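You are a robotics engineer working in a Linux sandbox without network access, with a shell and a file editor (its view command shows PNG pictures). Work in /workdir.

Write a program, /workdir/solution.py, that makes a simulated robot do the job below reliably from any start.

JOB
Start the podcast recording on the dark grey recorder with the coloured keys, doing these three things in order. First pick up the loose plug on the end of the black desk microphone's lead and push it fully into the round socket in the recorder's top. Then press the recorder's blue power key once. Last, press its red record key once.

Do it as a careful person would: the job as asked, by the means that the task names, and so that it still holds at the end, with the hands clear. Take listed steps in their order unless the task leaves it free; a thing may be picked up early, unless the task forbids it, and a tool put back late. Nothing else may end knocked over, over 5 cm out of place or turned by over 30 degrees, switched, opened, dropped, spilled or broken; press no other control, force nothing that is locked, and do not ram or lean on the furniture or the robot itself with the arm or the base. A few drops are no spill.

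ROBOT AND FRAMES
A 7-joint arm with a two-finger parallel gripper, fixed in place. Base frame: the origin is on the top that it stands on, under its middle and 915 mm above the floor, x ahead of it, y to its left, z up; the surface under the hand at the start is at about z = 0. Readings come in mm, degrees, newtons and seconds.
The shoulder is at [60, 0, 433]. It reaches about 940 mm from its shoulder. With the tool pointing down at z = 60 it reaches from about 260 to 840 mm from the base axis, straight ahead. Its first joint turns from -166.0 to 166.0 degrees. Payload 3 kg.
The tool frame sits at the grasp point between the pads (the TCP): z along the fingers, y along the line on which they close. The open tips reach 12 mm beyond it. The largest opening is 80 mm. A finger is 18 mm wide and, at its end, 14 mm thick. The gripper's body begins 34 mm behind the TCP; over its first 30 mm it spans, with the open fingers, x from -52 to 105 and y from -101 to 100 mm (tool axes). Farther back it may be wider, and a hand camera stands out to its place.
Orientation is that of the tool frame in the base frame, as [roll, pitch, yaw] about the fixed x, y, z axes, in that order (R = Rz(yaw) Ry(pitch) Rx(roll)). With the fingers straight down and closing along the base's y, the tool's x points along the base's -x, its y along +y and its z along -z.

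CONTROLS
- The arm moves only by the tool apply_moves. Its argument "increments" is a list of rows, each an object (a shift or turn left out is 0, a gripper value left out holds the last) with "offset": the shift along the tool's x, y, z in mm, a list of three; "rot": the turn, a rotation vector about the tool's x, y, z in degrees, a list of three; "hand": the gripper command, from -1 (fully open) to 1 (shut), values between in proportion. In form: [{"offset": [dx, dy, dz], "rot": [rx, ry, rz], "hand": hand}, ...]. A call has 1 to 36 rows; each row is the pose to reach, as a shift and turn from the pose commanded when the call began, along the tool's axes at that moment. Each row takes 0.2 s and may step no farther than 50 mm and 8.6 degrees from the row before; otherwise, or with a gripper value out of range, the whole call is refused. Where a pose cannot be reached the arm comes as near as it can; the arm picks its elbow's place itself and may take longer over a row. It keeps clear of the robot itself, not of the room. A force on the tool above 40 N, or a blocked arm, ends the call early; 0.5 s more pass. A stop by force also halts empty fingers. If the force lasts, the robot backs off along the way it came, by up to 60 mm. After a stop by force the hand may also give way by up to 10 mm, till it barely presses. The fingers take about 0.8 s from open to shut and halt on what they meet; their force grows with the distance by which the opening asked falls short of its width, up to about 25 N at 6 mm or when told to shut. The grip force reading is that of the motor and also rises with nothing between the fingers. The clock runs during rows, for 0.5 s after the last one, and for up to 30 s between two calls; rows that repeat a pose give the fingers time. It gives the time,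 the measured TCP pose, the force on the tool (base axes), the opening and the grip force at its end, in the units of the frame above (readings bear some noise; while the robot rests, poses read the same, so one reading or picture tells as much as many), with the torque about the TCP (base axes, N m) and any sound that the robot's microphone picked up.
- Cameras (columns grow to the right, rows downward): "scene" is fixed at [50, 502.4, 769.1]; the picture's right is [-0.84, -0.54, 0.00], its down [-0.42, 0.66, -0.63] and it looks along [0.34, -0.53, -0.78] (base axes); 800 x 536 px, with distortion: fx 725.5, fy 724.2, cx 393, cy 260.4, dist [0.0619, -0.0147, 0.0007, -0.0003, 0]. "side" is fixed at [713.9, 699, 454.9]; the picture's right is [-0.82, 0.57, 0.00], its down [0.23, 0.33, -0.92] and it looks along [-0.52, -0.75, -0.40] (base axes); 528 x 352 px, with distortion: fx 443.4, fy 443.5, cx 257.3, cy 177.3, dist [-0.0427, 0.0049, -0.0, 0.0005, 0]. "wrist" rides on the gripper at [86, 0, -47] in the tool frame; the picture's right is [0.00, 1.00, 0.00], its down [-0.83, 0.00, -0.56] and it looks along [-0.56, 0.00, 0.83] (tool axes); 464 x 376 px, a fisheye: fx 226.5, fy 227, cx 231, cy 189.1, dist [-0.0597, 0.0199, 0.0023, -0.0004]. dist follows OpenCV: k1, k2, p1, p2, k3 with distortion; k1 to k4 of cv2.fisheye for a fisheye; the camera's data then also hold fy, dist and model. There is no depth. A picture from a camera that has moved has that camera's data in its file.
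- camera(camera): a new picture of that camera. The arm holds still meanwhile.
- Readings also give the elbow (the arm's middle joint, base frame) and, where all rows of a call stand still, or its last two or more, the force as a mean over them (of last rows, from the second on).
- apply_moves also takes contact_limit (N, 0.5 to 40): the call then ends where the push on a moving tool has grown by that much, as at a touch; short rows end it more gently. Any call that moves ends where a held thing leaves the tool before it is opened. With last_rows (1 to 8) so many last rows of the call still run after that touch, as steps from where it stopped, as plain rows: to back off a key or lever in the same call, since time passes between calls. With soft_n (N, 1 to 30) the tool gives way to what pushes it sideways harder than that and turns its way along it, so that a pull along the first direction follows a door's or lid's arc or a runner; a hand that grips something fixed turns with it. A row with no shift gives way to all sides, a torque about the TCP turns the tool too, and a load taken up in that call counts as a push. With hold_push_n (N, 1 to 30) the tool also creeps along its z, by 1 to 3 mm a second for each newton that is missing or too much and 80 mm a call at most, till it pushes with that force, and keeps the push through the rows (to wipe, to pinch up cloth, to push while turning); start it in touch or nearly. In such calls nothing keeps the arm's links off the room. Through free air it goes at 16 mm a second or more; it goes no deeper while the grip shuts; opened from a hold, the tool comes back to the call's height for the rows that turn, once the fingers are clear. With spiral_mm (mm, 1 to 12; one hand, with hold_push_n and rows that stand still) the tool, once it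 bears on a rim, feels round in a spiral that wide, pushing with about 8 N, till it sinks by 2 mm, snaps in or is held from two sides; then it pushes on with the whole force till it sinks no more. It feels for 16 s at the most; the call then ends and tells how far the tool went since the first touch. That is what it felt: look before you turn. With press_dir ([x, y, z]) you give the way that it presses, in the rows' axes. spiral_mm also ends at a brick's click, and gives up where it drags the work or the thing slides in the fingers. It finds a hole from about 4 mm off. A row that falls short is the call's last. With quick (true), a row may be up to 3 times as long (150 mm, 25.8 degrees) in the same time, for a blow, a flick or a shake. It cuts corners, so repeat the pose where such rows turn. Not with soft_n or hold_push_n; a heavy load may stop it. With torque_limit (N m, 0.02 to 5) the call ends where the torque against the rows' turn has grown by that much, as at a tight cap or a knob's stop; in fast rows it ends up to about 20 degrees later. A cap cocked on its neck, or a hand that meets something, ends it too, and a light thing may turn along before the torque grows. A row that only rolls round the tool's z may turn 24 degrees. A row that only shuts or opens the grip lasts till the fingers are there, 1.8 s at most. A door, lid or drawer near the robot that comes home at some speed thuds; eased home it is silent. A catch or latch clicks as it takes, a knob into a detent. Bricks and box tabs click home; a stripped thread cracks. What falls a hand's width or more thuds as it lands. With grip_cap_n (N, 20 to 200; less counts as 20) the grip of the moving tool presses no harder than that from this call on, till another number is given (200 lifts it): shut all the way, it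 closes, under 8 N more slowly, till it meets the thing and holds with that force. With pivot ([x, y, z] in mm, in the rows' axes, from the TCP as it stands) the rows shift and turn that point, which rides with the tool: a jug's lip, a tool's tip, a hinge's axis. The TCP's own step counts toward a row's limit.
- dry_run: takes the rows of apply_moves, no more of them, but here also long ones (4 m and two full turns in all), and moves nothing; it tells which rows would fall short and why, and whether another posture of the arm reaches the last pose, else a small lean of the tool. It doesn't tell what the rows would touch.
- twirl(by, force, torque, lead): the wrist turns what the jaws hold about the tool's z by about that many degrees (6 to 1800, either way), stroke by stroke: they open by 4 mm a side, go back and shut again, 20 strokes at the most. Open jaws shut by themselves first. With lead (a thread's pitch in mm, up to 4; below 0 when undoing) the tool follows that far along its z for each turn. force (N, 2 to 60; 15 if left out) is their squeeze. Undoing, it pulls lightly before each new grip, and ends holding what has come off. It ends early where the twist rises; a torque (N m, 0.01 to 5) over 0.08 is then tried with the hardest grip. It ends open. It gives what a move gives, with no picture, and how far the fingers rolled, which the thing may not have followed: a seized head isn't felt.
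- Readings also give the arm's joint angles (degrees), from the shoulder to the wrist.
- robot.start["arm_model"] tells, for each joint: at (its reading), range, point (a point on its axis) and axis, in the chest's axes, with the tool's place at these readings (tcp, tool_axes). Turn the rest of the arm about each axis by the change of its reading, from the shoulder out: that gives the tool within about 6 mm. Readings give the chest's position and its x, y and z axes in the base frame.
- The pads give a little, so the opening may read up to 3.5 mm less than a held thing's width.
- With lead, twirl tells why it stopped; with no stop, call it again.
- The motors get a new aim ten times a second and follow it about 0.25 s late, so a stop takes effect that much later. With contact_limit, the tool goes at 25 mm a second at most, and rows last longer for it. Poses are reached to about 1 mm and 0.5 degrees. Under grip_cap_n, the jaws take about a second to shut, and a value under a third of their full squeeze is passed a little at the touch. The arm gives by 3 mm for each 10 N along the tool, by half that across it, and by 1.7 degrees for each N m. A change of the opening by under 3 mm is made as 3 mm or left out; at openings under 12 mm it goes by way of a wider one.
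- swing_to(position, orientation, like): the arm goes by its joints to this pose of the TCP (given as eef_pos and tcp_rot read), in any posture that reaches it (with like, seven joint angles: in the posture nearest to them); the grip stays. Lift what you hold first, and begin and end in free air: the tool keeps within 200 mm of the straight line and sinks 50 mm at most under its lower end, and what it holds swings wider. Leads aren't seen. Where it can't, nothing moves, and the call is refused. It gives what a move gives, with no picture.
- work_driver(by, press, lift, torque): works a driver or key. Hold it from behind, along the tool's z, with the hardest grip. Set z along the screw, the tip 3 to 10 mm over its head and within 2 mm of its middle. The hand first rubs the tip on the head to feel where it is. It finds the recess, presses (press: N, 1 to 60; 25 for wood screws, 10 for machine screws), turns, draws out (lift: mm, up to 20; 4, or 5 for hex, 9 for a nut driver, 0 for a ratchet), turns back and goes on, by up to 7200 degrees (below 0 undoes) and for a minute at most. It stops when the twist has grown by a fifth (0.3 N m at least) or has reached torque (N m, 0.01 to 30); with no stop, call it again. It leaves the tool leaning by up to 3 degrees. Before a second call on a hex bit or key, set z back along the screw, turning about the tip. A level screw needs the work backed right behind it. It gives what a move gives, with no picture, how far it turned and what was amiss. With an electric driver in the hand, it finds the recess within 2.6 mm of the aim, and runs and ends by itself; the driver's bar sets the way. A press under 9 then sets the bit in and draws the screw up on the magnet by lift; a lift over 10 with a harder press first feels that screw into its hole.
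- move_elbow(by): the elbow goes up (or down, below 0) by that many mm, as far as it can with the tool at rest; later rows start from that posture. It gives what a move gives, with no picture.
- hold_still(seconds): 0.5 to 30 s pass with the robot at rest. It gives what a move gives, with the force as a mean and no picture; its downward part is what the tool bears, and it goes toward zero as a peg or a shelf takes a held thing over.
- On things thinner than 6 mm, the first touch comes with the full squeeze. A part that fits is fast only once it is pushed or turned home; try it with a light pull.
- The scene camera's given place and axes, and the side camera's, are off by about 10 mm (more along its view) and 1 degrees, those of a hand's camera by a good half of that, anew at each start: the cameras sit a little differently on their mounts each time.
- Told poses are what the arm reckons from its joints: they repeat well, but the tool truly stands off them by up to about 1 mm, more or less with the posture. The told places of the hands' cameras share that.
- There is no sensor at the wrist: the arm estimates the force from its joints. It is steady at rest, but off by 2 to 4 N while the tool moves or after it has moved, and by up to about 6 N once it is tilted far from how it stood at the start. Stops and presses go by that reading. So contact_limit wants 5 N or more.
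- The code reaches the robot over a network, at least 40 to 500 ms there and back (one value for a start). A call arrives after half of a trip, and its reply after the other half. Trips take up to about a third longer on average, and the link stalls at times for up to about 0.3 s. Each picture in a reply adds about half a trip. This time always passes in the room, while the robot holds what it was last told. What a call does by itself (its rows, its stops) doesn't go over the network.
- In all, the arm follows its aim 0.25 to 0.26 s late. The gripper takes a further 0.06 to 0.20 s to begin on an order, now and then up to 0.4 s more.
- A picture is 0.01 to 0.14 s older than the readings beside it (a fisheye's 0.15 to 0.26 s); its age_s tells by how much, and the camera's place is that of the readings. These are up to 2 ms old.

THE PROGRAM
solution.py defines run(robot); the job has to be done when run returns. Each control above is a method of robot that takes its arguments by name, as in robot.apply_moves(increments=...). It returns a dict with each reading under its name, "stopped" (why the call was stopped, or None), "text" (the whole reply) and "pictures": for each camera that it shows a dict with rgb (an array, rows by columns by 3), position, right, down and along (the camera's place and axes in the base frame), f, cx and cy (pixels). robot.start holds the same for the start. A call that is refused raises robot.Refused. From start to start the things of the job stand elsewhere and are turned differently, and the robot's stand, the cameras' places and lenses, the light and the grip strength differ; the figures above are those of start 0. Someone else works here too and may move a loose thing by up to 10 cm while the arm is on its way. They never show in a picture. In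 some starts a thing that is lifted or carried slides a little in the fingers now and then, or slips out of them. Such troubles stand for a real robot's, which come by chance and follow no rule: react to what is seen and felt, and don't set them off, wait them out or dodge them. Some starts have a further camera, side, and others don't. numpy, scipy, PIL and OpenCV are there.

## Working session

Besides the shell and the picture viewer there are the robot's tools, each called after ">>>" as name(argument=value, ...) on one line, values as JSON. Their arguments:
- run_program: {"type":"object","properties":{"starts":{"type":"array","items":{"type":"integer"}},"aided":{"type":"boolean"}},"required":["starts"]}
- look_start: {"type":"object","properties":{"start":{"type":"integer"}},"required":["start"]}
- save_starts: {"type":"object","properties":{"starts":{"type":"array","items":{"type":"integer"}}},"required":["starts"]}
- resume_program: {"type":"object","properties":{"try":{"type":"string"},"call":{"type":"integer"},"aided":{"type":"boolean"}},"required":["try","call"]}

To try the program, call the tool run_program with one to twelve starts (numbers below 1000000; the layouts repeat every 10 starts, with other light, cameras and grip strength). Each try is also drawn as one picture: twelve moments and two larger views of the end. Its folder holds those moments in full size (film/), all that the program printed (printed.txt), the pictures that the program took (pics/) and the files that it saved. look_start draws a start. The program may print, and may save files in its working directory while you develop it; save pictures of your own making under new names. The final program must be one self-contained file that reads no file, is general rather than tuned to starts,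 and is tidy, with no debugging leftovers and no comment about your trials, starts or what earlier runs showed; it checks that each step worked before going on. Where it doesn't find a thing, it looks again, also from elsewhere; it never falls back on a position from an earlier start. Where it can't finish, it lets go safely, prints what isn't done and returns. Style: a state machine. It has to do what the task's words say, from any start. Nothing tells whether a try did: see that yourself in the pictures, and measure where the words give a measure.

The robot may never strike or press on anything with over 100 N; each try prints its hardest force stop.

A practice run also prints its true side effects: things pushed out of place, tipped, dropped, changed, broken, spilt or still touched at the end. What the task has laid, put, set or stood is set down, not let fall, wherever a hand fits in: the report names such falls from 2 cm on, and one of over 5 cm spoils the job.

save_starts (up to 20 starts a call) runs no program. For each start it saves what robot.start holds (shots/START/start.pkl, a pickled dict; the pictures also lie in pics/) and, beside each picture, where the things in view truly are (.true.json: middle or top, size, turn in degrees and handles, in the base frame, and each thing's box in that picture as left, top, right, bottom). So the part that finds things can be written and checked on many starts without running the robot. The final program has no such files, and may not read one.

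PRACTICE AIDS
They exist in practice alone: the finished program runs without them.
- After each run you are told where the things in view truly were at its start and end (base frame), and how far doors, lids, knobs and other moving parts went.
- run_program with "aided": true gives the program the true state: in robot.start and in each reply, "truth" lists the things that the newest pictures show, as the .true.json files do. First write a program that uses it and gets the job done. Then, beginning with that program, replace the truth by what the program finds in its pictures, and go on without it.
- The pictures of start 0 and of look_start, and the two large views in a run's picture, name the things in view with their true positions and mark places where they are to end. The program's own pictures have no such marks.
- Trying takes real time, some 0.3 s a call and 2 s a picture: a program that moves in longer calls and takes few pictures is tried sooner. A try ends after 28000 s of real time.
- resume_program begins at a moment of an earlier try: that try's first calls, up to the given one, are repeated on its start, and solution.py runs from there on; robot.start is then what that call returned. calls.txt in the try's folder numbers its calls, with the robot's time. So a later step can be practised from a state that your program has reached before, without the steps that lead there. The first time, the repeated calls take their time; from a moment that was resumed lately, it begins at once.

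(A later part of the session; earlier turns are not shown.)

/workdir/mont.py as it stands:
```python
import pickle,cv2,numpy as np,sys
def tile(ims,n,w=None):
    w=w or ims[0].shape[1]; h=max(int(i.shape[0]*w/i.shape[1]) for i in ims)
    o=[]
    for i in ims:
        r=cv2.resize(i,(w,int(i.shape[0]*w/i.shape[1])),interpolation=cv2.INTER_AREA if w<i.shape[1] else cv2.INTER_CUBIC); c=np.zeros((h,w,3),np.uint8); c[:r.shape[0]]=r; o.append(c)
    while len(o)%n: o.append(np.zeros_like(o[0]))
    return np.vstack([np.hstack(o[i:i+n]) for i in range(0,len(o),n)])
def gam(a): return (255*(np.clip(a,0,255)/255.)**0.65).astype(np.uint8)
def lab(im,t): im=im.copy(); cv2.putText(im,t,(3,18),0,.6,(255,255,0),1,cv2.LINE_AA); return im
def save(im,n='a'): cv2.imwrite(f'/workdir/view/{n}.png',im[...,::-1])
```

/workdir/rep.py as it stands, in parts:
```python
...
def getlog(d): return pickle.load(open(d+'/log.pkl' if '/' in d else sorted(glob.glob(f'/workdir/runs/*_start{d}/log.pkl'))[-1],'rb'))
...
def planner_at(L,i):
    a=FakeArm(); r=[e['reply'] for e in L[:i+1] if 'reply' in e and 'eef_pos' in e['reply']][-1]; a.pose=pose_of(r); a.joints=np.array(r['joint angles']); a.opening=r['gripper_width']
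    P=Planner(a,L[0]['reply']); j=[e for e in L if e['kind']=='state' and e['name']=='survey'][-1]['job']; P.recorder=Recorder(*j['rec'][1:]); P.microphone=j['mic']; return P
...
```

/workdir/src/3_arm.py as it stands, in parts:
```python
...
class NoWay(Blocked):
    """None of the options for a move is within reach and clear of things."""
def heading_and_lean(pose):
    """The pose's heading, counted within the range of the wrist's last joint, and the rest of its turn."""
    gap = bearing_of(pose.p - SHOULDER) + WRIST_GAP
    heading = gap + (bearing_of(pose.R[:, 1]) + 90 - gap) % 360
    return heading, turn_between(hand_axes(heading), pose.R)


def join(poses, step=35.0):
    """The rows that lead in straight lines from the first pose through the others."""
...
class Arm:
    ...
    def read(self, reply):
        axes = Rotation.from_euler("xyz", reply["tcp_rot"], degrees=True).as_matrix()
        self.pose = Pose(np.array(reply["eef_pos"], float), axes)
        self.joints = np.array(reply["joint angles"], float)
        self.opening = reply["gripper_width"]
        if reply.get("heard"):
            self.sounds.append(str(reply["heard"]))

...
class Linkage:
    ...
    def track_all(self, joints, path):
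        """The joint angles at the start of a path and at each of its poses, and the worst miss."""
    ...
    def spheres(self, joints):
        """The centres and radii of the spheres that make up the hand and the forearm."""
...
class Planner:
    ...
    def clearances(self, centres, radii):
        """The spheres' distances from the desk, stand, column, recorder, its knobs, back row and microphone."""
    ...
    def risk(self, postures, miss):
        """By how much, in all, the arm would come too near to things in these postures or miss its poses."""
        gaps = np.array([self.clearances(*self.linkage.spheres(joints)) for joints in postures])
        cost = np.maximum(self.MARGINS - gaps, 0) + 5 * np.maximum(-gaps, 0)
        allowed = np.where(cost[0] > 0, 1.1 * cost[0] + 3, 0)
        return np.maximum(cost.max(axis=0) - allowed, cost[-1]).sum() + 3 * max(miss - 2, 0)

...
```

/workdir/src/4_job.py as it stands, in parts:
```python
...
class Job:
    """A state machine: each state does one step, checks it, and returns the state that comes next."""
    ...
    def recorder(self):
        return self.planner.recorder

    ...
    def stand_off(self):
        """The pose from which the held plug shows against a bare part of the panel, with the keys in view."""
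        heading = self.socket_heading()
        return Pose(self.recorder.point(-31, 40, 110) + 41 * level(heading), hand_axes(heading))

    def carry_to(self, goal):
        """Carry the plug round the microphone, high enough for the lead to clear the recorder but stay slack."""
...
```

```bash
cd /workdir; cat src/2_vision.py
```

```text
# ------------------------------------------------------------------------------------------ vision

class View:
    """One picture with its camera; a hand camera's view also knows the tool's pose and opening."""

    def __init__(self, camera, picture, mount=None, opening=None):
        self.camera = camera
        self.lens = picture
        self.rgb = picture["rgb"].astype(np.float32)
        self.grey = self.rgb.mean(axis=2)
        self.shade = np.log(cv2.GaussianBlur(self.grey, (0, 0), 0.8) + 8)
        left, _, right = np.linalg.svd(np.array([picture["right"], picture["down"], picture["along"]]).T)
        self.told = Pose(np.array(picture["position"], float), left @ right)
        self.p, self.R = self.told
        self.opening = opening
        self.tool = None
        if mount is not None:
            tool_axes = self.told.R @ mount.R.T
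            self.tool = Pose(self.told.p - tool_axes @ mount.p, tool_axes)

    def correct(self, error):
        """Allow for the camera's error on its mount: a shift and a turn in the camera's own axes."""
        self.p = self.told.p + self.told.R @ error[:3]
        self.R = self.told.R @ turn(error[3:])

    def project(self, points):
        x, y, z = np.moveaxis((points - self.p) @ self.R, -1, 0)
        k = self.lens.get("dist", np.zeros(5))
        if self.lens.get("model") == "fisheye":
            r = np.maximum(np.hypot(x, y), 1e-9)
            angle = np.minimum(np.arctan2(r, z), 1.5)
            a2 = angle * angle
            scale = angle * (1 + a2 * (k[0] + a2 * (k[1] + a2 * (k[2] + a2 * k[3])))) / r
            u, v = x * scale, y * scale
        else:
            z = np.maximum(z, 1e-3)
            a, b = np.clip(x / z, -1.2, 1.2), np.clip(y / z, -1.2, 1.2)
            r2 = a * a + b * b
            scale = 1 + r2 * (k[0] + r2 * (k[1] + r2 * k[4]))
            u = a * scale + 2 * k[2] * a * b + k[3] * (r2 + 2 * a * a)
            v = b * scale + k[2] * (r2 + 2 * b * b) + 2 * k[3] * a * b
        focal_y = self.lens.get("fy", self.lens["f"])
        return np.stack([self.lens["f"] * u + self.lens["cx"], focal_y * v + self.lens["cy"]], axis=-1)

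    def sample(self, image, points):
        """The image's values at these points in space."""
        pixels = self.project(points).astype(np.float32).reshape(-1, 2)
        count = len(pixels)
        block = np.resize(pixels, (count // 1024 + 1, 1024, 2))
        values = cv2.remap(image, block, None, cv2.INTER_LINEAR, borderMode=cv2.BORDER_REPLICATE)
        return values.reshape(-1, *image.shape[2:])[:count].reshape(points.shape[:-1] + image.shape[2:])

    def sees(self, points):
        """Whether the points lie in the picture and, for a hand camera, not behind the hand."""
        rows, columns = self.grey.shape
        u, v = np.moveaxis(self.project(points), -1, 0)
        seen = (u > 3) & (u < columns - 4) & (v > 3) & (v < rows - 4)
        if self.lens.get("model") == "fisheye":
            seen &= np.hypot(u - self.lens["cx"], v - self.lens["cy"]) < 0.5 * columns - 12
        if self.tool is not None:
            eye = (self.p - self.tool.p) @ self.tool.R
            ray = (points - self.p) @ self.tool.R
            seen &= ray[..., 2] > -0.3 * ray[..., 0]
            for face_x in (9.0, -9.0):
                share = (face_x - eye[0]) / np.minimum(ray[..., 0], -1e-6)
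                aside = np.abs(eye[1] + share * ray[..., 1]) - self.opening / 2
                ahead = eye[2] + share * ray[..., 2]
                seen &= ~((share < 1.15) & (ahead < 14) & (aside > -1.5) & (aside < 20 - 0.5 * ahead))
        return seen


def desk_grid(centre, half, step):
    steps = np.arange(-half, half + 1e-6, step)
    x, y = np.meshgrid(centre[0] + steps, centre[1] + steps)
    return np.stack([x, y, np.zeros_like(x)], axis=-1)


def peaks(score, spacing, count):
    """The indices of the highest local maxima of a map, best first."""
    score = score.astype(np.float32)
    rows, columns = np.nonzero((score >= widen(score, spacing)) & (score > 0))
    found = []
    for i in np.argsort(-score[rows, columns]):
        if all(max(abs(rows[i] - r), abs(columns[i] - c)) > spacing for r, c in found):
            found.append((rows[i], columns[i]))
            if len(found) == count:
                break
    return found


def widen(score, cells):
    return cv2.dilate(score.astype(np.float32), np.ones((2 * cells + 1, 2 * cells + 1), np.uint8))


def spot_recorder(view, centre=(150, 0), half=900):
    """The recorder's rough place from the pattern of its four coloured keys, or None."""
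    step = 3.0
    grid = desk_grid(centre, half, step) + KEY_Z * UP
    balance = np.median(view.rgb[view.grey > 20], axis=0)
    top = view.sample(view.rgb, grid) * (balance.mean() / balance).astype(np.float32)
    red, green, blue = np.moveaxis(top / (top.mean(axis=2, keepdims=True) + 25), -1, 0) * view.sees(grid)
    colours = {"power": np.minimum(blue - red, 2 * (blue - green)),
               "record": red - np.maximum(green, blue) - np.abs(green - blue),
               "play": 1.5 * (green - np.maximum(red, blue)),
               "erase": np.minimum(red, green) - blue - 0.5 * np.abs(red - green)}
    maps, spots = {}, {}
    for name, colour in colours.items():
        colour = np.maximum(colour, 0).astype(np.float32)
        blob = cv2.GaussianBlur(colour, (0, 0), 7 / step) - cv2.GaussianBlur(colour, (0, 0), 20 / step)
        maps[name] = np.clip(widen(blob, 1) / 0.08, 0, 1) + 0.3 * np.clip(blob / 0.3, 0, 1)
        spots[name] = [grid[index][:2] for index in peaks(blob, 5, 8)]

    best_score, best = 3.0, None
    for first, second in itertools.combinations(colours, 2):
        span = np.subtract(KEYS[second], KEYS[first])
        for a, b in itertools.product(spots[first], spots[second]):
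            if abs(np.linalg.norm(b - a) / np.linalg.norm(span) - 1) > 0.18:
                continue
            yaw = bearing_of(b - a) - bearing_of(span)
            middle = turn([0, 0, yaw])[:2, :2] @ np.add(KEYS[first], KEYS[second]) / 2
            guess = Recorder(*((a + b) / 2 - middle), yaw)
            cells = [np.clip(np.round((guess.key(name) - grid[0, 0])[1::-1] / step), 0, len(grid) - 1).astype(int)
                     for name in colours]
            score = sum(maps[name][tuple(cell)] for name, cell in zip(colours, cells))
            if score > best_score:
                best_score, best = score, guess
    return best


def edge_along(profiles, offsets, sigma):
    """The place and steepness of the steepest rise in each profile."""
    spacing = offsets[1] - offsets[0]
    slope = gaussian_filter1d(profiles, sigma / spacing, axis=-1, order=1, mode="nearest") / spacing
    index = slope.argmax(axis=-1)
    steepness = slope.max(axis=-1)
    near = np.abs(offsets - offsets[index][:, None]) < 3 * sigma
    weight = np.maximum(slope - 0.6 * steepness[:, None], 0) * near
    place = (weight * offsets).sum(axis=-1) / (weight.sum(axis=-1) + 1e-9)
    return place, np.where((index > 1) & (index < len(offsets) - 2), steepness, 0)


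def measure_keys(view, recorder):
    """The pixel at the middle of each key whose round edge shows well."""
    spokes = level(np.arange(0, 360, 7.5))
    vividness = 2 * view.rgb.max(axis=2) - view.rgb.min(axis=2)
    pixels = {}
    for name in KEYS:
        centre = recorder.key(name)
        if not view.sees(centre + KEY_RADIUS * spokes).all():
            continue
        share = 0
        for reach in (6, 3, 2):
            offsets = np.arange(-reach, reach + 0.01, 0.2)
            profiles = view.sample(vividness, centre + spokes[:, None] * (KEY_RADIUS + offsets)[:, None])
            place, steepness = edge_along(-profiles, offsets, 0.5)
            good = steepness > max(0.4 * np.median(steepness), 2)
            if good.sum() < 20:
                share = 0
                break
            edge = (spokes * (KEY_RADIUS + place)[:, None])[good, :2]
            fit = least_squares(lambda c: np.linalg.norm(edge - c[:2], axis=1) - c[2], [0, 0, KEY_RADIUS],
                                loss="cauchy", f_scale=0.4)
            centre = centre + [fit.x[0], fit.x[1], 0]
            share = np.sum(np.abs(fit.fun) < 0.7) / len(spokes) if abs(fit.x[2] - KEY_RADIUS) < 1.2 else 0
        if share > 0.55:
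            pixels[name] = view.project(centre)
    return pixels


def fit_recorder(sightings, recorder, errors, cameras=()):
    """Fit the recorder's place to sighted keys, and with it the mounting errors of the named cameras.

    Returns the recorder, all cameras' errors, and the largest mean misfit of a view in pixels.
    """
    def unpack(x):
        fitted = dict(errors, **{name: x[4 + 6 * i:10 + 6 * i] for i, name in enumerate(cameras)})
        return Recorder(*x[:3]), fitted

    def misfits(x):
        place, fitted = unpack(x)
        for view, pixels in sightings:
            view.correct(fitted.get(view.camera, np.zeros(6)))
            keys = np.array([place.key(name) for name in pixels]) + (x[3] - 0.5) * UP
            yield view.project(keys) - np.array(list(pixels.values()))

    def residuals(x):
        spreads = [[5] * 3 + [0.6] * 3 if name == "wrist" else [12] * 3 + [1] * 3 for name in cameras]
        prior = x[3:] / np.concatenate([[0.4], *spreads])
        return np.concatenate([m.ravel() / 0.3 for m in misfits(x)] + [prior])

    start = np.concatenate([recorder.origin[:2], [recorder.yaw, 0], np.zeros(6 * len(cameras))])
    x = least_squares(residuals, least_squares(residuals, start).x, loss="soft_l1", f_scale=2).x
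    return (*unpack(x), max(np.linalg.norm(m, axis=1).mean() for m in misfits(x)))


def outline(eye, shape, feet, axes):
    """Points on a round body's outline as seen from the eye, for many poses at once.

    Returns the points, their outward directions across the line of sight, the places on the axis
    that they belong to, and whether each exists. The order is left side, right side, foot, shoulder.
    """
    feet, axes = feet[..., None, :], axes[..., None, :]
    height, radius, slope = np.array(shape.stations, float).T
    above = dot(eye - feet, axes)
    across = eye - feet - above[..., None] * axes
    toward = unit(across)
    side = np.cross(axes, toward)
    cosine = (radius + slope * (above - height)) / np.linalg.norm(across, axis=-1)
    exists = np.abs(cosine) < 0.9
    cosine = np.clip(cosine, -0.9, 0.9)[..., None]
    spine = feet + height[:, None] * axes
    points, normals = [], []
    for sign in (1, -1):
        radial = cosine * toward + sign * np.sqrt(1 - cosine ** 2) * side
        points.append(spine + radius[:, None] * radial)
        normals.append(unit(radial - slope[:, None] * axes))
    spines, exist = [spine, spine], [exists, exists]
    arc = np.radians(np.linspace(-60, 60, 9))[:, None]
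    radial = np.sign(above)[..., None] * np.cos(arc) * toward + np.sin(arc) * side
    for rise, outward in [(0, radial - axes)] + ([(shape.shoulder, axes)] if shape.shoulder else []):
        rim = feet + rise * axes + shape.foot_radius * radial
        normal = unit(np.cross(np.cross(axes, radial), rim - eye))
        points.append(rim)
        normals.append(normal * np.sign(dot(normal, outward))[..., None])
        spines.append(rim - 4 * normals[-1])
        exist.append(np.ones(rim.shape[:-1], bool))
    return (*(np.concatenate(part, axis=-2) for part in (points, normals, spines)), np.concatenate(exist, axis=-1))


def darkness(view, shape, feet, axes, margin):
    """How well a dark body in each pose explains the picture, from 0 to 1."""
    points, normals, spines, exists = outline(view.p, shape, feet, np.broadcast_to(axes, feet.shape))
    outside = points + margin * normals
    inside = (2 * view.sample(view.shade, points - margin * normals) + view.sample(view.shade, spines)) / 3
    contrast = np.clip((view.sample(view.shade, outside) - inside) / 0.45, -0.3, 1)
    seen = exists & view.sees(outside)
    count = len(shape.stations)
    parts = np.stack([(contrast * seen)[..., part].sum(axis=-1) / np.maximum(seen[..., part].sum(axis=-1), 5)
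                      for part in (slice(count), slice(count, 2 * count), slice(2 * count, None))])
    return np.maximum(0.5 * (parts.mean(axis=0) + parts.min(axis=0)), 0)


def find_microphone(views, recorder, centre, half):
    """The middle of the microphone's base within a square of the desk, or None."""
    grid = desk_grid(centre, half, 8)
    free = box_distance(recorder.local(grid)[..., :2], -RECORDER_HALF, RECORDER_HALF) > 35
    scores = np.array([darkness(view, MICROPHONE, grid, UP, 6) * free for view in views])
    total = sum(widen(score, 1) + 0.3 * score for score in scores)
    for best in peaks(total, 5, 1):
        if total[best] > 0.9:
            return grid[best]
    return None


def plug_candidates(views, recorder, microphone, centre, half, count):
    """The likeliest poses of a plug that stands or lies on the desk or the recorder, best first."""
    grid = desk_grid(centre, half, 4)
    grid[..., 2] = recorder.floor_under(grid)
    distance = np.linalg.norm((grid - microphone)[..., :2], axis=-1)
    free = (distance > MICROPHONE.foot_radius) & (distance < LEAD_LENGTH) & (box_distance(grid, *STAND) > 10)
    local = recorder.local(grid)
    free &= (np.linalg.norm(local[..., :2] - SOCKET, axis=-1) > 14) & (local[..., 1] < BACK_ROW)
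    middles, ring = grid + 12 * UP, 30 * level(np.arange(0, 360, 45.0))
    free &= sum((np.median(view.sample(view.shade, middles[..., None, :] + ring), axis=-1)
                 - view.sample(view.shade, middles) > 0.12) & view.sees(middles)
                for view in views) >= (len(views) + 1) // 3
    axes = [UP, *level(np.arange(0, 360, 15.0))]
    totals = np.zeros((len(axes), *free.shape))
    feet = [grid + rest_height(axis) * UP - 20 * axis * [1, 1, 0] for axis in axes]
    for total, axis, foot in zip(totals, axes, feet):
        for view in views:
            seen = free & view.sees(middles)
            score = np.zeros(free.shape)
            score[seen] = darkness(view, PLUG, foot[seen], axis, 3.5)
            evidence = (score if view.tool is not None else widen(score, 1)) ** 3 - (0.05 if axis[2] else 0.12) * seen
            total += evidence / (1 if view.tool is not None else sum(other.camera == view.camera for other in views))
    best, which = totals.max(axis=0), totals.argmax(axis=0)
    return [Plug(feet[which[index]][index], axes[which[index]], best[index]) for index in peaks(best, 6, count)]


def rest_height(axis):
    """How high the middle of the plug's foot is when its rim touches the ground."""
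    return PLUG_RADIUS * math.hypot(axis[0], axis[1])


def fit_plug(views, shape, guess, prior, reaches):
    """Fit the plug's outline to the edges in the views; prior(foot, axis) gives further residuals."""
    foot, axis = guess.foot, guess.axis
    quality = 0.0
    for reach in reaches:
        offsets = np.arange(-reach - 0.6, reach + 0.61, 0.15)
        anchors, normals, edges, visible = [], [], [], 0
        for view in views:
            points, normal, _, exists = outline(view.p, shape, foot, axis)
            along = np.cross(normal, unit(points - view.p))
            lines = points[:, None] + normal[:, None] * offsets[:, None]
            profiles = np.mean([view.sample(view.grey, lines + s * along[:, None]) for s in (-1, 0, 1)], axis=0)
            pixel = np.linalg.norm(foot - view.p) / view.lens["f"]
            place, steepness = edge_along(profiles, offsets, max(0.4, 0.8 * pixel))
            seen = exists & view.sees(points + normal)
            good = seen & (steepness * max(pixel, 0.6) > 0.035 * (profiles.mean(axis=1) + 10))
            visible += seen.sum()
            anchors.append(points[good])
            normals.append(normal[good])
            edges.append(place[good])
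        anchors, normals, edges = map(np.concatenate, (anchors, normals, edges))
        if len(edges) < 6:
            return Plug(foot, axis, 0.0)
        swings = np.linalg.svd(axis[None])[2][1:]

        def residuals(x):
            rotation = turn(x[3:] @ swings)
            moved = foot + x[:3] + (anchors - foot) @ rotation.T
            return np.concatenate([(dot(moved - anchors, normals) - edges) / 0.3, prior(foot + x[:3], rotation @ axis)])

        def loss(squares):
            robust = np.arange(len(squares)) < len(edges)
            z = squares * robust / reach
            return np.array([np.where(robust, reach * np.log1p(z), squares), 1 / (1 + z), robust / -reach / (1 + z) ** 2])

        fit = least_squares(residuals, np.zeros(5), loss=loss, max_nfev=20)
        foot, axis = foot + fit.x[:3], turn(fit.x[3:] @ swings) @ axis
        quality = np.sum(np.abs(fit.fun[:len(edges)]) < 2.5) / max(visible, 14 * len(views))
    return Plug(foot, axis, quality)


def fit_resting_plug(views, guess, recorder):
    """The pose of a plug whose foot touches the desk or the recorder."""
    floor = recorder.floor_under(guess.foot)

    def prior(foot, axis):
        return np.concatenate([[(foot[2] - floor - rest_height(axis)) / 1.0], (axis - guess.axis) / 0.3])

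    return fit_plug(views, PLUG, guess, prior, (5, 3, 2, 1.5, 1.5))


def fit_held_plug(view, grip):
    """The pose of the plug between the pads, in the tool's frame; grip is how it sat there before."""
    tool = view.tool
    options = np.meshgrid(np.arange(-27, 28, 3), np.arange(-9, 9.1, 1), np.arange(-4, 10, 1.0), (-1, 0, 1))
    swing, aside, slide, across = (option.ravel() for option in options)
    pitch = np.radians(pitch_of(grip) + swing)
    axes = np.stack([np.sin(pitch), 0 * pitch, -np.cos(pitch)], axis=-1)
    pivot = (grip.foot + 26 * grip.axis) * [1, 0, 1]
    feet = pivot + np.c_[aside, across, 0 * aside] - (26 + slide[:, None]) * axes
    points, normals, _, _ = outline(view.p, HELD_PLUG, tool.p + feet @ tool.R.T, axes @ tool.R.T)
    rise = view.sample(view.shade, points + 0.8 * normals) - view.sample(view.shade, points - 0.8 * normals)
    score = np.mean(np.minimum(np.where(rise > 0, rise, -0.5 * rise), 0.2) / 0.2, axis=1)
    score -= 0.015 * ((aside / 5) ** 2 + (slide / 3) ** 2 + (swing / 12) ** 2)
    best = score.argmax()

    def prior(foot, axis):
        foot, axis = (foot - tool.p) @ tool.R, axis @ tool.R
        shift = foot + 26 * axis - pivot
        return np.concatenate([[axis[1] / 0.02], shift / [4, 1, 1.3], (axis - grip.axis) / 0.2])

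    guess = Plug(tool.p + tool.R @ feet[best], tool.R @ axes[best], 0)
    plug = fit_plug([view], HELD_PLUG, guess, prior, (1.2, 1, 1))
    return Plug((plug.foot - tool.p) @ tool.R, plug.axis @ tool.R, plug.quality)


def pitch_of(grip):
    """By how much a held plug's top leans towards the hand's camera."""
    return math.degrees(math.atan2(grip.axis[0], -grip.axis[2]))


def socket_filled(view, recorder):
    """Whether a dark body in the socket hides the far side of its bright rim."""
    mouth = recorder.point(*SOCKET, RIM_Z)
    spokes = level(bearing_of(mouth - view.p) + np.arange(-12, 13, 6.0))
    far_rim = view.sample(view.shade, mouth + spokes[:, None] * np.arange(7, 15.1, 1)[:, None]).max(axis=1)
    panel = view.sample(view.shade, recorder.point(*SOCKET, PANEL_Z) + 30 * level(np.arange(0, 360, 20.0)))
    return np.median(far_rim) < np.median(panel) - 0.05


def ridge(view, points, tangents):
    """How much each point looks like a piece of lead that runs along its tangent, from 0 to 1."""
    across = unit(np.cross(tangents, points - view.p)) * (LEAD_RADIUS + 3.5)
    beside = np.minimum(view.sample(view.shade, points + across), view.sample(view.shade, points - across))
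    return np.clip((beside - view.sample(view.shade, points)) / 0.3, 0, 1) * view.sees(points)


def trace_lead(views, plug, recorder, length=100):
    """Follow the lead from the plug's top; returns points 4 mm apart and how well they show, from 0 to 1."""
    spokes = level(np.arange(0, 360, 45.0))[:, :2]
    bends = np.r_[[[0, 0]], 0.1 * spokes, 0.25 * spokes, 0.45 * spokes]
    paths, tangents, scores = (plug.foot + PLUG_LENGTH * plug.axis)[None, None], plug.axis[None], np.zeros(1)
    for _ in range(length // 4):
        side = unit(np.cross(tangents, [0.6, 0.7, 0.39]))
        bent = unit(tangents[:, None] + bends @ np.stack([side, np.cross(tangents, side)], axis=1)).reshape(-1, 3)
        parent = np.repeat(np.arange(len(paths)), len(bends))
        points = paths[parent, -1] + 4 * bent
        gain = np.mean([ridge(view, points, bent) for view in views], axis=0)
        gain -= 1.5 * np.tile(dot(bends, bends), len(paths)) + (points[:, 2] < recorder.floor_under(points))
        total = scores[parent] + gain
        order = np.argsort(-total)
        _, distinct = np.unique(np.round(np.c_[points / 1.5, bent / 0.15])[order], axis=0, return_index=True)
        keep = order[np.sort(distinct)[:400]]
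        paths = np.concatenate([paths[parent[keep]], points[keep, None]], axis=1)
        tangents, scores = bent[keep], total[keep]
    return paths[0], scores[0] / (length // 4)


def lead_bearings(plug, lead):
    """The bearings at which the lead bends away from a standing plug: close by, and where it has come down."""
    out = (lead - plug.foot) - np.outer((lead - plug.foot) @ plug.axis, plug.axis)
    distance = np.linalg.norm(out, axis=1)
    return [bearing_of(out[np.argmax(distance >= min(reach, distance.max()))]) for reach in (18, 60)]
```

```bash
cd /workdir; cat dev/harness.py dev/helpers.py; cat sm.py; cat rep.py; cat t13.py; ls runs
```

```text
# ---- dev harness
import pickle, time, functools, traceback
_LOG = []
class _Proxy:
    def __init__(s, r):
        s._r = r; s.Refused = r.Refused
        s.start = {k: v for k, v in r.start.items() if k != 'truth'}
        _LOG.append(dict(kind='start', reply=r.start))
    def __getattr__(s, n):
        f = getattr(s._r, n)
        def g(**kw):
            rep = f(**kw)
            _LOG.append(dict(kind=n, args=kw, reply=rep, state=_STATE[0], opening=_JOB[0].arm.opening))
            return {k: v for k, v in rep.items() if k != 'truth'}
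        return g
_STATE = [None]; _JOB = [None]
def _plain(v):
    if isinstance(v, Recorder): return ('rec', *v.origin[:2], v.yaw)
    if isinstance(v, tuple): return tuple(_plain(x) for x in v)
    if isinstance(v, list): return [_plain(x) for x in v]
    if isinstance(v, dict): return {k: _plain(x) for k, x in v.items() if isinstance(k, str)}
    if isinstance(v, (int, float, str, np.ndarray, np.generic, type(None))): return v
    return None
def _wrap(name):
    f = getattr(Job, name)
    @functools.wraps(f)
    def g(self):
        _STATE[0] = name; t = time.process_time(); res = 'exc'
        try:
            nxt = f(self); res = getattr(nxt, '__name__', None); return nxt
        except Exception as e:
            res = 'exc ' + repr(e); raise
        finally:
            d = _plain(dict(self.__dict__)); d.update(rec=_plain(self.recorder), mic=self.microphone, errors=dict(self.eyes.errors))
            _LOG.append(dict(kind='state', name=name, next=res, job=d, cpu=time.process_time() - t))
    setattr(Job, name, g)
import inspect as _inspect
for _n, _f in list(vars(Job).items()):
    if callable(_f) and _n not in ('run', '__init__') and _f.__code__.co_argcount == 1 and _n not in _HELPERS: _wrap(_n)
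def run(robot):
    try:
        _JOB[0] = Job(_Proxy(robot)); _JOB[0].run()
    except Exception: traceback.print_exc()
    finally: pickle.dump(_LOG, open('log.pkl', 'wb'))
_HELPERS=('foot_height','socket_heading','stand_off','leave_plug','next_step','put_back')
exec(open("rep.py").read().split("if __name__")[0])
for s in sys.argv[1:]:
    L=getlog(s); T={}; out=[]; snd=[]; last=None
    for e in L:
        if 'reply' in e:
            T={**T,**things(e['reply'])}
            if 'eef_pos' in e['reply']: last=e['reply']
            if e['reply'].get('heard'): snd.append(e['reply']['heard'])
            continue
        j=e['job']; n=e['name']; x=''; p=T.get('microphone plug')
        if n=='inspect_plug' and j.get('found'): x=' '.join('%.2f(q%.2f d%.2f l%.2f)'%tuple(f) for f in sorted(j['found'])[::-1][:1])
        if n=='grasp' and j.get('bearings'): x='dark%.2f near%.0f far%.0f head%.0f'%(j.get('dark',0),*j['bearings'])
        if n in('lift','aim') and j.get('grip') and p:
            g=Plug(*j['grip']); P=pose_of(last); x='pitch%.0f foot%s q%.2f'%(pitch_of(g),g.foot.round(1),g.quality)+(' err%s tilt%d/%.0f'%((g.foot+25*g.axis-(np.array(p['centre'])-P.p)@P.R).round(1),p['tilt'],angle_between(P.R@g.axis,UP)))
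        if n in('insert','rock') and p: x='z%.0f tilt%d'%(p['centre'][2]-25,p['tilt'])
        if e['next'] and e['next'].startswith('exc'): x+=' EXC '+e['next'][4:60]
        out.append(n.replace('_plug','').replace('press_','')+('[%s]'%' '.join([x]+snd).strip() if x or snd else '')+('{%.0fs}'%e['cpu'] if e['cpu']>8 else '')); snd=[]
    print(s,' '.join(out))
import sys,time,pickle,glob
exec(open('/workdir/src/1_head.py').read()+open('/workdir/src/2_vision.py').read()+open('/workdir/src/3_arm.py').read())
from mont import *
np.set_printoptions(precision=1,suppress=True,linewidth=200)
def things(rep):
    t=rep.get('truth') or []
    if isinstance(t,dict): t=t.get('things',t)
    return {x['name']:x for x in t}
def getlog(d): return pickle.load(open(d+'/log.pkl' if '/' in d else sorted(glob.glob(f'/workdir/runs/*_start{d}/log.pkl'))[-1],'rb'))
def pose_of(r): return Pose(np.array(r['eef_pos']),Rotation.from_euler('xyz',r['tcp_rot'],degrees=True).as_matrix())
def mount_of(d):
    v=View('wrist',d['pictures']['wrist']); R=pose_of(d).R
    return Pose((v.told.p-d['eef_pos'])@R,R.T@v.told.R)
def views_of(L):
    m=mount_of(L[0]['reply']); err=[e for e in L if e['kind']=='state'][-1]['job']['errors']; out=[]; T={}
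    for i,e in enumerate(L):
        if 'reply' in e: T={**T,**things(e['reply'])}
        if e['kind'] in('camera','start'):
            for c,p in e['reply']['pictures'].items():
                v=View(c,p,m if c=='wrist' else None,e.get('opening',80)); v.correct(err.get(c,np.zeros(6))); v.state=e.get('state','start'); v.truth=T; v.i=i; out.append(v)
    return out
class FakeArm: pass
def planner_at(L,i):
    a=FakeArm(); r=[e['reply'] for e in L[:i+1] if 'reply' in e and 'eef_pos' in e['reply']][-1]; a.pose=pose_of(r); a.joints=np.array(r['joint angles']); a.opening=r['gripper_width']
    P=Planner(a,L[0]['reply']); j=[e for e in L if e['kind']=='state' and e['name']=='survey'][-1]['job']; P.recorder=Recorder(*j['rec'][1:]); P.microphone=j['mic']; return P
def calls(L,states=None):
    T={}
    for i,e in enumerate(L):
        if 'reply' in e: T={**T,**things(e['reply'])}
        if e['kind']=='apply_moves' and (not states or e['state'] in states):
            r=e['reply']; p=T.get('microphone plug',{})
            print(i,e['state'],len(e['args']['increments']),r['time_s'],r['eef_pos'],r['tcp_rot'],'F',r['force'],'w',r['gripper_width'],r.get('heard') or '',(r['stopped'] or '')[:70],p.get('centre'),p.get('tilt'))
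def pics(d,states=None,name='a',n=5,w=380):
    V=[v for v in views_of(getlog(d)) if not states or v.state in states]
    save(tile([lab(gam(v.lens['rgb']),f'{v.i} {v.state}') for v in V],n,w),name)
if __name__=='__main__':
    if sys.argv[1]=='calls': calls(getlog(sys.argv[2]),sys.argv[3:])
    elif sys.argv[1]=='pics': pics(sys.argv[2],sys.argv[3:])
# offline: kinematic fake robot to exercise planner on all layouts
exec(open("rep.py").read().split("if __name__")[0]); exec(open('src/4_job.py').read())
class Fake:
    class Refused(Exception): pass
    def __init__(s,st): s.start=st; s.K=Linkage(st); s.q=np.array(st['joint angles']); s.pose=pose_of(st); s.w=80; s.log=[]
    def rep(s):
        P=s.K.forward(s.q)[0]; s.pose=P
        return {'eef_pos':P.p,'tcp_rot':Rotation.from_matrix(P.R).as_euler('xyz',degrees=True),'joint angles':s.q,'gripper_width':s.w,'stopped':None}
    def apply_moves(s,increments,**k):
        P=s.pose; pr=np.zeros(3); po=np.zeros(3); assert len(increments)<=36
        for r in increments:
            assert np.linalg.norm(r['offset']-po)<50 and np.linalg.norm(turn_between(turn(pr),turn(r['rot'])))<8.6; po=np.array(r['offset']); pr=r['rot']
            s.q,m=s.K.track(s.q,Pose(P.p+P.R@r['offset'],P.R@turn(r['rot']))); s.w=max(18.4,(1-r['hand'])*40)
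        return s.rep()
    def swing_to(s,position,orientation,like): s.q=np.array(like); return s.rep()
    def camera(s,camera): return {'pictures':s.start['pictures']}
darkness=lambda *a:1; socket_filled=lambda *a:True
for n in map(int,sys.argv[1:]):
    L=getlog('runs/005_start20' if n==20 else str(n)); R=Fake(L[0]['reply']); J=Job(R); j=[e for e in L if e['kind']=='state' and e['name']=='survey'][-1]['job']
    J.planner.recorder=rec=Recorder(*j['rec'][1:]); J.planner.microphone=j['mic']; out=[]
    och=J.planner.choose
    def ch(options,way_for):
        t=time.process_time(); poses,way=och(options,way_for); d=[o[0] for o in options if o[1] is poses][0]-min(o[0] for o in options)
        out.append('%.0f/%.0f'%(d,way_for(poses)[0])+('(%.1fs)'%(time.process_time()-t) if time.process_time()-t>1.5 else '')); return poses,way
    J.planner.choose=ch
    try:
        J.arm.move(within_reach(Pose(rec.point(0,-110,max(J.arm.pose.p[2],275)),J.arm.pose.R)))
        for point, heading, distance, tilt in (((60, -110, 0), -90, 370, 20), ((-25, -30, KEY_Z), -140, 205, 0),((10, 35, KEY_Z), 15, 200, 15), ((40, -110, KEY_Z), 20, 205, 0)): J.look_at(rec.point(*point),rec.yaw+heading,distance,tilt)
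        c=np.array(things(L[0]['reply'])['microphone plug']['centre']); tw=bearing_of(J.microphone-c); out.append('|insp')
        for h,d,t in ((bearing_of(SHOULDER - c), 220, 30), (tw - 50, 190, 0), (tw + 40, 190, 0)): J.look_at(c,h,d,t)
        jj=[e['job'] for e in L if e['kind']=='state' and e['name']=='grasp']; J.plug,J.lead=(Plug(*jj[0]['plug']),jj[0]['lead']) if jj and 'lead' in jj[0] else (Plug(c-25*UP,UP,1),c+np.outer(np.arange(0,100,4),level(tw))); out.append('|grasp'); J.grasp(); out.append('pitch%.0f lih%.0f n%.0f f%.0f h%.0f'%(pitch_of(J.grip),J.lead_in_hand,*J.bearings))
        fit_held_plug=lambda v,g:g; J.lift(); out.append('|carry'); J.carry(); out.append('|ins'); J.track_recorder=lambda v:False; J.track_microphone=lambda v:0; J.insert(); J.leave_plug(); out.append('|check'); J.check()
        for k in ('power','record'): J.visits[getattr(J,'press_'+k)]=1; out.append('|'+k); J.press(k)
        J.finish()
    except Blocked as e: out.append(repr(e))
    print(n,' '.join(out))
002_start0
003_start0
004_start1
004_start3
004_start5
004_start6
004_start8
004_start9
005_start20
006_start20
007_start21
007_start22
007_start23
007_start24
007_start25
007_start26
007_start27
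007_start28
007_start29
008_start10
009_start31
009_start32
009_start33
009_start34
009_start35
009_start37
010_start40
010_start42
010_start44
010_start45
010_start46
010_start47
010_start48
010_start49
```

```bash
cd /workdir; python3 sm.py 46 48 37; cat > t17.py <<'EOF'
exec(open("rep.py").read().split("if __name__")[0]); exec(open('src/4_job.py').read())
L=getlog(sys.argv[1])
for i,e in enumerate(L):
    if e['kind']=='state' and e['name']=='carry':
        # find previous state entry
        k=max(j for j in range(i) if L[j]['kind']=='state')
        P=planner_at(L,k); J=Job.__new__(Job); J.planner=P; J.arm=P.arm; J.lead_in_hand=L[k]['job']['lead_in_hand']
        print('carry',e['next'],'start',P.arm.pose.p,'head',heading_and_lean(P.arm.pose),'lih',J.lead_in_hand,'rec',P.recorder.origin,P.recorder.yaw,'mic',P.microphone,'goalhead',heading_and_lean(J.stand_off())[0],J.stand_off().p, 'q',P.arm.joints)
        def bs(options):
            for d,poses in options:
                post,miss=P.linkage.track_all(P.arm.joints,join([P.arm.pose,*poses]))
                gaps=np.array([P.clearances(*P.linkage.spheres(q)) for q in post])
                print('  %.0f risk %.0f miss %.1f'%(d,P.risk(post,miss),miss),gaps.min(axis=0),'qend',post[-1])
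            raise NoWay()
        P.best_straight=bs
        try: J.carry_to(J.stand_off())
        except NoWay: pass
EOF
python3 t17.py 46
```

```text
46 find_recorder survey find inspect[1.67(q0.84 d0.84 l0.81)] grasp[dark0.76 near-32 far-67 head-13] lift[pitch19 foot[-11.3   0.7  31.9] q0.89 err[-2.5  0.7  1.2] tilt4/3] carry[EXC NoWay('there is no free way')] recover[EXC Blocked('stopped in row 4: the held thing left the tool;] recover survey find inspect[1.80(q0.98 d0.90 l0.74)] grasp[dark1.00 near-53 far-74 head-2] lift[pitch47 foot[-23.7   0.6  23.1] q0.68 err[0.1 0.9 0.3] tilt49/51] carry aim[pitch47 foot[-20.3   0.6  24. ] q0.68 err[3.3 0.8 0.4] tilt40/47] insert[z45 tilt0 snap] release check power[click] record[click] finish
48 find_recorder survey find inspect[1.47(q0.90 d0.63 l0.52)] grasp[dark0.87 near-27 far-51 head-8] lift[pitch15 foot[-8.4  0.3 31.4] q0.00 err[ 29.2  -6.9 -42.5] tilt15/4 EXC Blocked('stopped in row 7: the held thing left the tool;] recover survey find inspect[1.79(q0.88 d0.94 l0.88)] grasp[dark0.83 near-18 far-30 head2] lift[pitch15 foot[-8.6  0.7 32. ] q0.00 err[ 24.6   5.2 -40.6] tilt7/1 EXC Blocked('stopped in row 7: the held thing left the tool;] recover survey find inspect[1.75(q0.81 d0.97 l0.90)] grasp[dark0.92 near-14 far-35 head4] lift[pitch13 foot[-8.   1.2 34.3] q0.85 err[-1.1  1.3  1. ] tilt10/8] carry aim[pitch15 foot[-8.   1.1 34.2] q0.96 err[-0.4  1.6  1.2] tilt16/15] insert[z45 tilt1 snap] release check power[click] record[click] finish
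37 find_recorder survey find inspect[1.64(q0.78 d0.77 l0.95)] grasp[EXC NoWay('there is no free way')] recover survey find inspect[1.74(q0.89 d0.77 l0.94)] grasp[EXC NoWay('there is no free way')] recover survey find inspect[1.69(q0.85 d0.74 l0.94)] grasp[dark0.70 near-141 far-110 head-131] lift[pitch-0 foot[ 0.5  0.1 30.8] q0.00 err[ 20.7  -9.8 -24.9] tilt24/16 EXC Blocked('stopped in row 6: the held thing left the tool;] recover survey[thud] find inspect[1.60(q0.70 d0.86 l0.92)] grasp[dark0.80 near-145 far-110 head-135] lift[pitch-4 foot[-2.6 -0.7 30.3] q0.83 err[-1.3  0.5  0.5] tilt17/18] carry aim[pitch-5 foot[-2.7 -0.5 30.8] q1.00 err[-2.6  0.4  1.4] tilt2/5] insert[z45 tilt3 snap] release check power[click] record[click] finish
carry exc NoWay('there is no free way') start [329.8 185.8  81.9] head (347.7658571216622, array([ 1.6, 15.9,  0.2])) lih -51.411420922050894 rec [431.   34.2   0. ] 224.74996512983373 mic [ 247.  -109.8    0. ] goalhead 294.74996512983375 [498.3  -9.6 110. ] q [  39.7   27.4   -8.8  146.4 -135.2    8.4   -0.3]Traceback (most recent call last):
  File "/workdir/t17.py", line 16, in <module>
    try: J.carry_to(J.stand_off())
         ~~~~~~~~~~^^^^^^^^^^^^^^^
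  File "<string>", line 116, in carry_to
AttributeError: 'FakeArm' object has no attribute 'move'
```

```bash
cd /workdir; sed -i 's/J.arm=P.arm;/J.arm=P.arm; J.arm.move=lambda *a,**k:0;/' t17.py; python3 t17.py 46; python3 rep.py calls 46 grasp lift carry recover | head -40
```

```text
carry exc NoWay('there is no free way') start [329.8 185.8  81.9] head (347.7658571216622, array([ 1.6, 15.9,  0.2])) lih -51.411420922050894 rec [431.   34.2   0. ] 224.74996512983373 mic [ 247.  -109.8    0. ] goalhead 294.74996512983375 [498.3  -9.6 110. ] q [  39.7   27.4   -8.8  146.4 -135.2    8.4   -0.3]
  0 risk 1056 miss 253.5 [102.5 123.9 104.9  75.5  87.5 -47.8 118.6] qend [  15.    43.3  -23.3  112.4 -148.   -30.8   34.6]
  5 risk 785 miss 178.5 [102.5 123.9 109.5  75.5  86.7 -40.1 113.8] qend [  18.4   44.2  -28.   113.2 -141.8  -31.    29.1]
  10 risk 532 miss 97.8 [102.5 123.9 116.2  75.5  86.5 -38.3 112.3] qend [  19.1   44.4  -28.8  113.4 -140.7  -31.    28.1]
  5 risk 995 miss 185.6 [102.5 123.9 101.7  75.5  87.5 -71.6 140.3] qend [  10.9   42.4  -17.7  111.4 -155.6  -29.7   41.5]
  10 risk 837 miss 141.8 [102.5 123.9 109.8  75.5  87.5 -67.1 140.3] qend [  14.1   43.1  -22.2  112.2 -149.5  -30.5   35.9]
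  15 risk 749 miss 115.5 [102.5 123.9 116.2  75.5  87.5 -65.6 140.3] qend [  15.    43.3  -23.4  112.4 -147.9  -30.8   34.5]
  5 risk 1034 miss 298.0 [102.5 123.9 106.6  75.5  86.6 -21.8  85.1] qend [  18.6   44.3  -28.2  113.3 -141.5  -31.    28.8]
  10 risk 803 miss 225.9 [102.5 123.9 112.2  75.5  85.9 -19.3  82.2] qend [  21.1   45.1  -31.6  114.  -137.1  -31.    25.1]
  15 risk 585 miss 153.8 [102.5 123.9 117.7  75.5  85.8 -19.1  82.2] qend [  21.4   45.2  -31.9  114.  -136.7  -31.    24.7]
carry aim start [342.7 183.4  78.5] head (358.5811626726743, array([ 0.3, -3.6, -0. ])) lih -62.504187640245384 rec [431.   34.2   0. ] 224.74996512983373 mic [ 247.  -109.8    0. ] goalhead 294.74996512983375 [498.3  -9.6 110. ] q [  26.3   26.4    4.9  159.2    0.    -2.6 -147.8]
  0 risk 10 miss 0.8 [106.4 150.3  69.7  60.4  50.5   4.5 111.3] qend [   0.7   25.3   -1.3  145.8    3.5    9.  -118.6]
  5 risk 10 miss 0.7 [106.4 150.3  68.   60.4  50.5   4.6 111.3] qend [   3.4   25.3   -3.   145.7    8.3    9.1 -122.2]
  10 risk 10 miss 0.7 [106.4 150.3  66.   60.4  50.5   4.6 111.3] qend [   6.9   25.5   -5.3  145.5   14.1    9.4 -126.6]
  5 risk 86 miss 0.9 [106.4 150.3  69.7  60.4  50.5 -11.8 136.6] qend [   2.1   25.2   -2.2  145.9    6.1    9.  -120.6]
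  10 risk 85 miss 0.8 [106.4 150.3  69.8  60.4  50.5 -11.7 140. ] qend [   5.2   25.4   -4.2  145.6   11.3    9.2 -124.5]
  15 risk 85 miss 0.9 [106.4 150.3  65.7  60.4  50.5 -11.7 140. ] qend [   8.8   25.6   -6.6  145.3   17.2    9.6 -128.9]
  5 risk 0 miss 0.8 [106.4 150.3  70.4  60.4  50.5  20.8  81.5] qend [  -1.9   25.3    0.4  145.8   -1.1    8.9 -115.2]
  10 risk 0 miss 0.6 [106.4 150.3  68.1  60.4  50.5  20.9  81.5] qend [   1.1   25.3   -1.5  145.8    4.2    9.  -119.2]
  15 risk 0 miss 0.6 [106.4 150.3  67.1  60.4  50.5  20.9  81.5] qend [   4.6   25.4   -3.8  145.6   10.2    9.2 -123.7]
31 grasp 4 50.9 [347.2, 190.8, 169.7] [-179.7, 0.1, -65.8] F [-0.6, -1.2, -0.5] w 80.0   [336.0, 211.0, 25.0] 0
33 grasp 4 55.8 [334.9, 208.0, 122.0] [-178.9, -16.0, -12.5] F [-0.7, -1.8, 0.1] w 80.0   [336.0, 211.0, 25.0] 0
35 grasp 3 58.4 [334.9, 208.0, 122.1] [-178.9, -16.0, -12.6] F [-0.9, -1.6, 0.7] w 60.0   [336.0, 211.0, 25.0] 0
36 grasp 7 60.8 [335.9, 209.9, 47.6] [-178.7, -15.7, -12.1] F [-0.2, -1.9, 0.1] w 60.0   [336.0, 211.0, 25.0] 0
37 grasp 3 62.7 [335.9, 210.0, 47.6] [-178.7, -15.7, -12.1] F [-0.4, -1.9, -0.1] w 26.0   [336.0, 211.0, 25.0] 0
38 grasp 6 64.9 [337.3, 209.7, 32.3] [-178.3, -15.9, -12.7] F [-0.6, -2.1, 0.4] w 26.0   [338.0, 211.0, 26.0] 4
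39 grasp 3 66.8 [337.3, 209.7, 32.3] [-178.3, -15.9, -12.7] F [-0.8, -1.8, 0.5] w 18.1   [338.0, 210.0, 26.0] 4
41 lift 7 69.2 [329.8, 185.8, 81.9] [-178.3, -15.9, -12.7] F [-0.6, 0.0, 0.9] w 18.1   [331.0, 186.0, 75.0] 4
45 recover 5 71.9 [330.0, 186.5, 112.8] [-178.3, -15.8, -12.8] F [-0.9, -0.8, -0.4] w 0.0  stopped in row 4: the held thing left the tool; the commanded pose is  [344.0, 207.0, 24.0] 49
47 recover 6 74.2 [329.8, 186.9, 169.9] [176.6, -10.9, -11.7] F [-2.2, 0.1, -1.9] w 0.0   [344.0, 208.0, 24.0] 49
78 grasp 5 127.5 [354.8, 187.1, 170.6] [-179.8, -0.3, -67.8] F [1.3, -0.9, -1.5] w 80.0   [344.0, 208.0, 24.0] 49
80 grasp 5 132.3 [350.2, 206.9, 118.3] [-179.9, 3.8, -1.5] F [-1.5, -0.7, 0.9] w 80.0   [344.0, 208.0, 24.0] 49
82 grasp 3 134.9 [350.2, 207.0, 118.4] [179.8, 3.4, -1.5] F [-1.8, -0.9, 0.6] w 40.1   [344.0, 208.0, 24.0] 49
83 grasp 7 137.3 [350.9, 206.4, 43.7] [-180.0, 3.8, -1.5] F [0.1, -2.3, -0.6] w 40.1   [344.0, 208.0, 24.0] 49
84 grasp 3 139.1 [350.9, 206.4, 43.7] [179.9, 3.8, -1.0] F [0.2, -2.5, -0.5] w 26.0   [344.0, 208.0, 24.0] 49
85 grasp 6 141.2 [350.2, 206.8, 28.8] [-179.7, 3.6, -1.5] F [-0.5, -1.7, -0.3] w 26.0   [344.0, 208.0, 24.0] 49
86 grasp 3 143.0 [350.2, 206.8, 28.9] [-179.7, 3.6, -1.5] F [-0.3, -1.7, 0.1] w 18.1   [344.0, 208.0, 23.0] 49
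88 lift 7 145.4 [342.7, 183.4, 78.5] [-179.7, 3.6, -1.4] F [-0.2, -1.5, -2.2] w 18.1   [337.0, 184.0, 73.0] 49
91 carry 12 149.7 [379.0, 59.0, 236.1] [179.9, 0.1, -22.8] F [-0.5, -0.5, -1.2] w 18.1   [375.0, 61.0, 230.0] 40
92 carry 14 153.4 [498.3, -9.6, 110.5] [-179.9, -0.1, -65.1] F [-0.4, -1.0, 0.9] w 18.1   [496.0, -4.0, 104.0] 40
```

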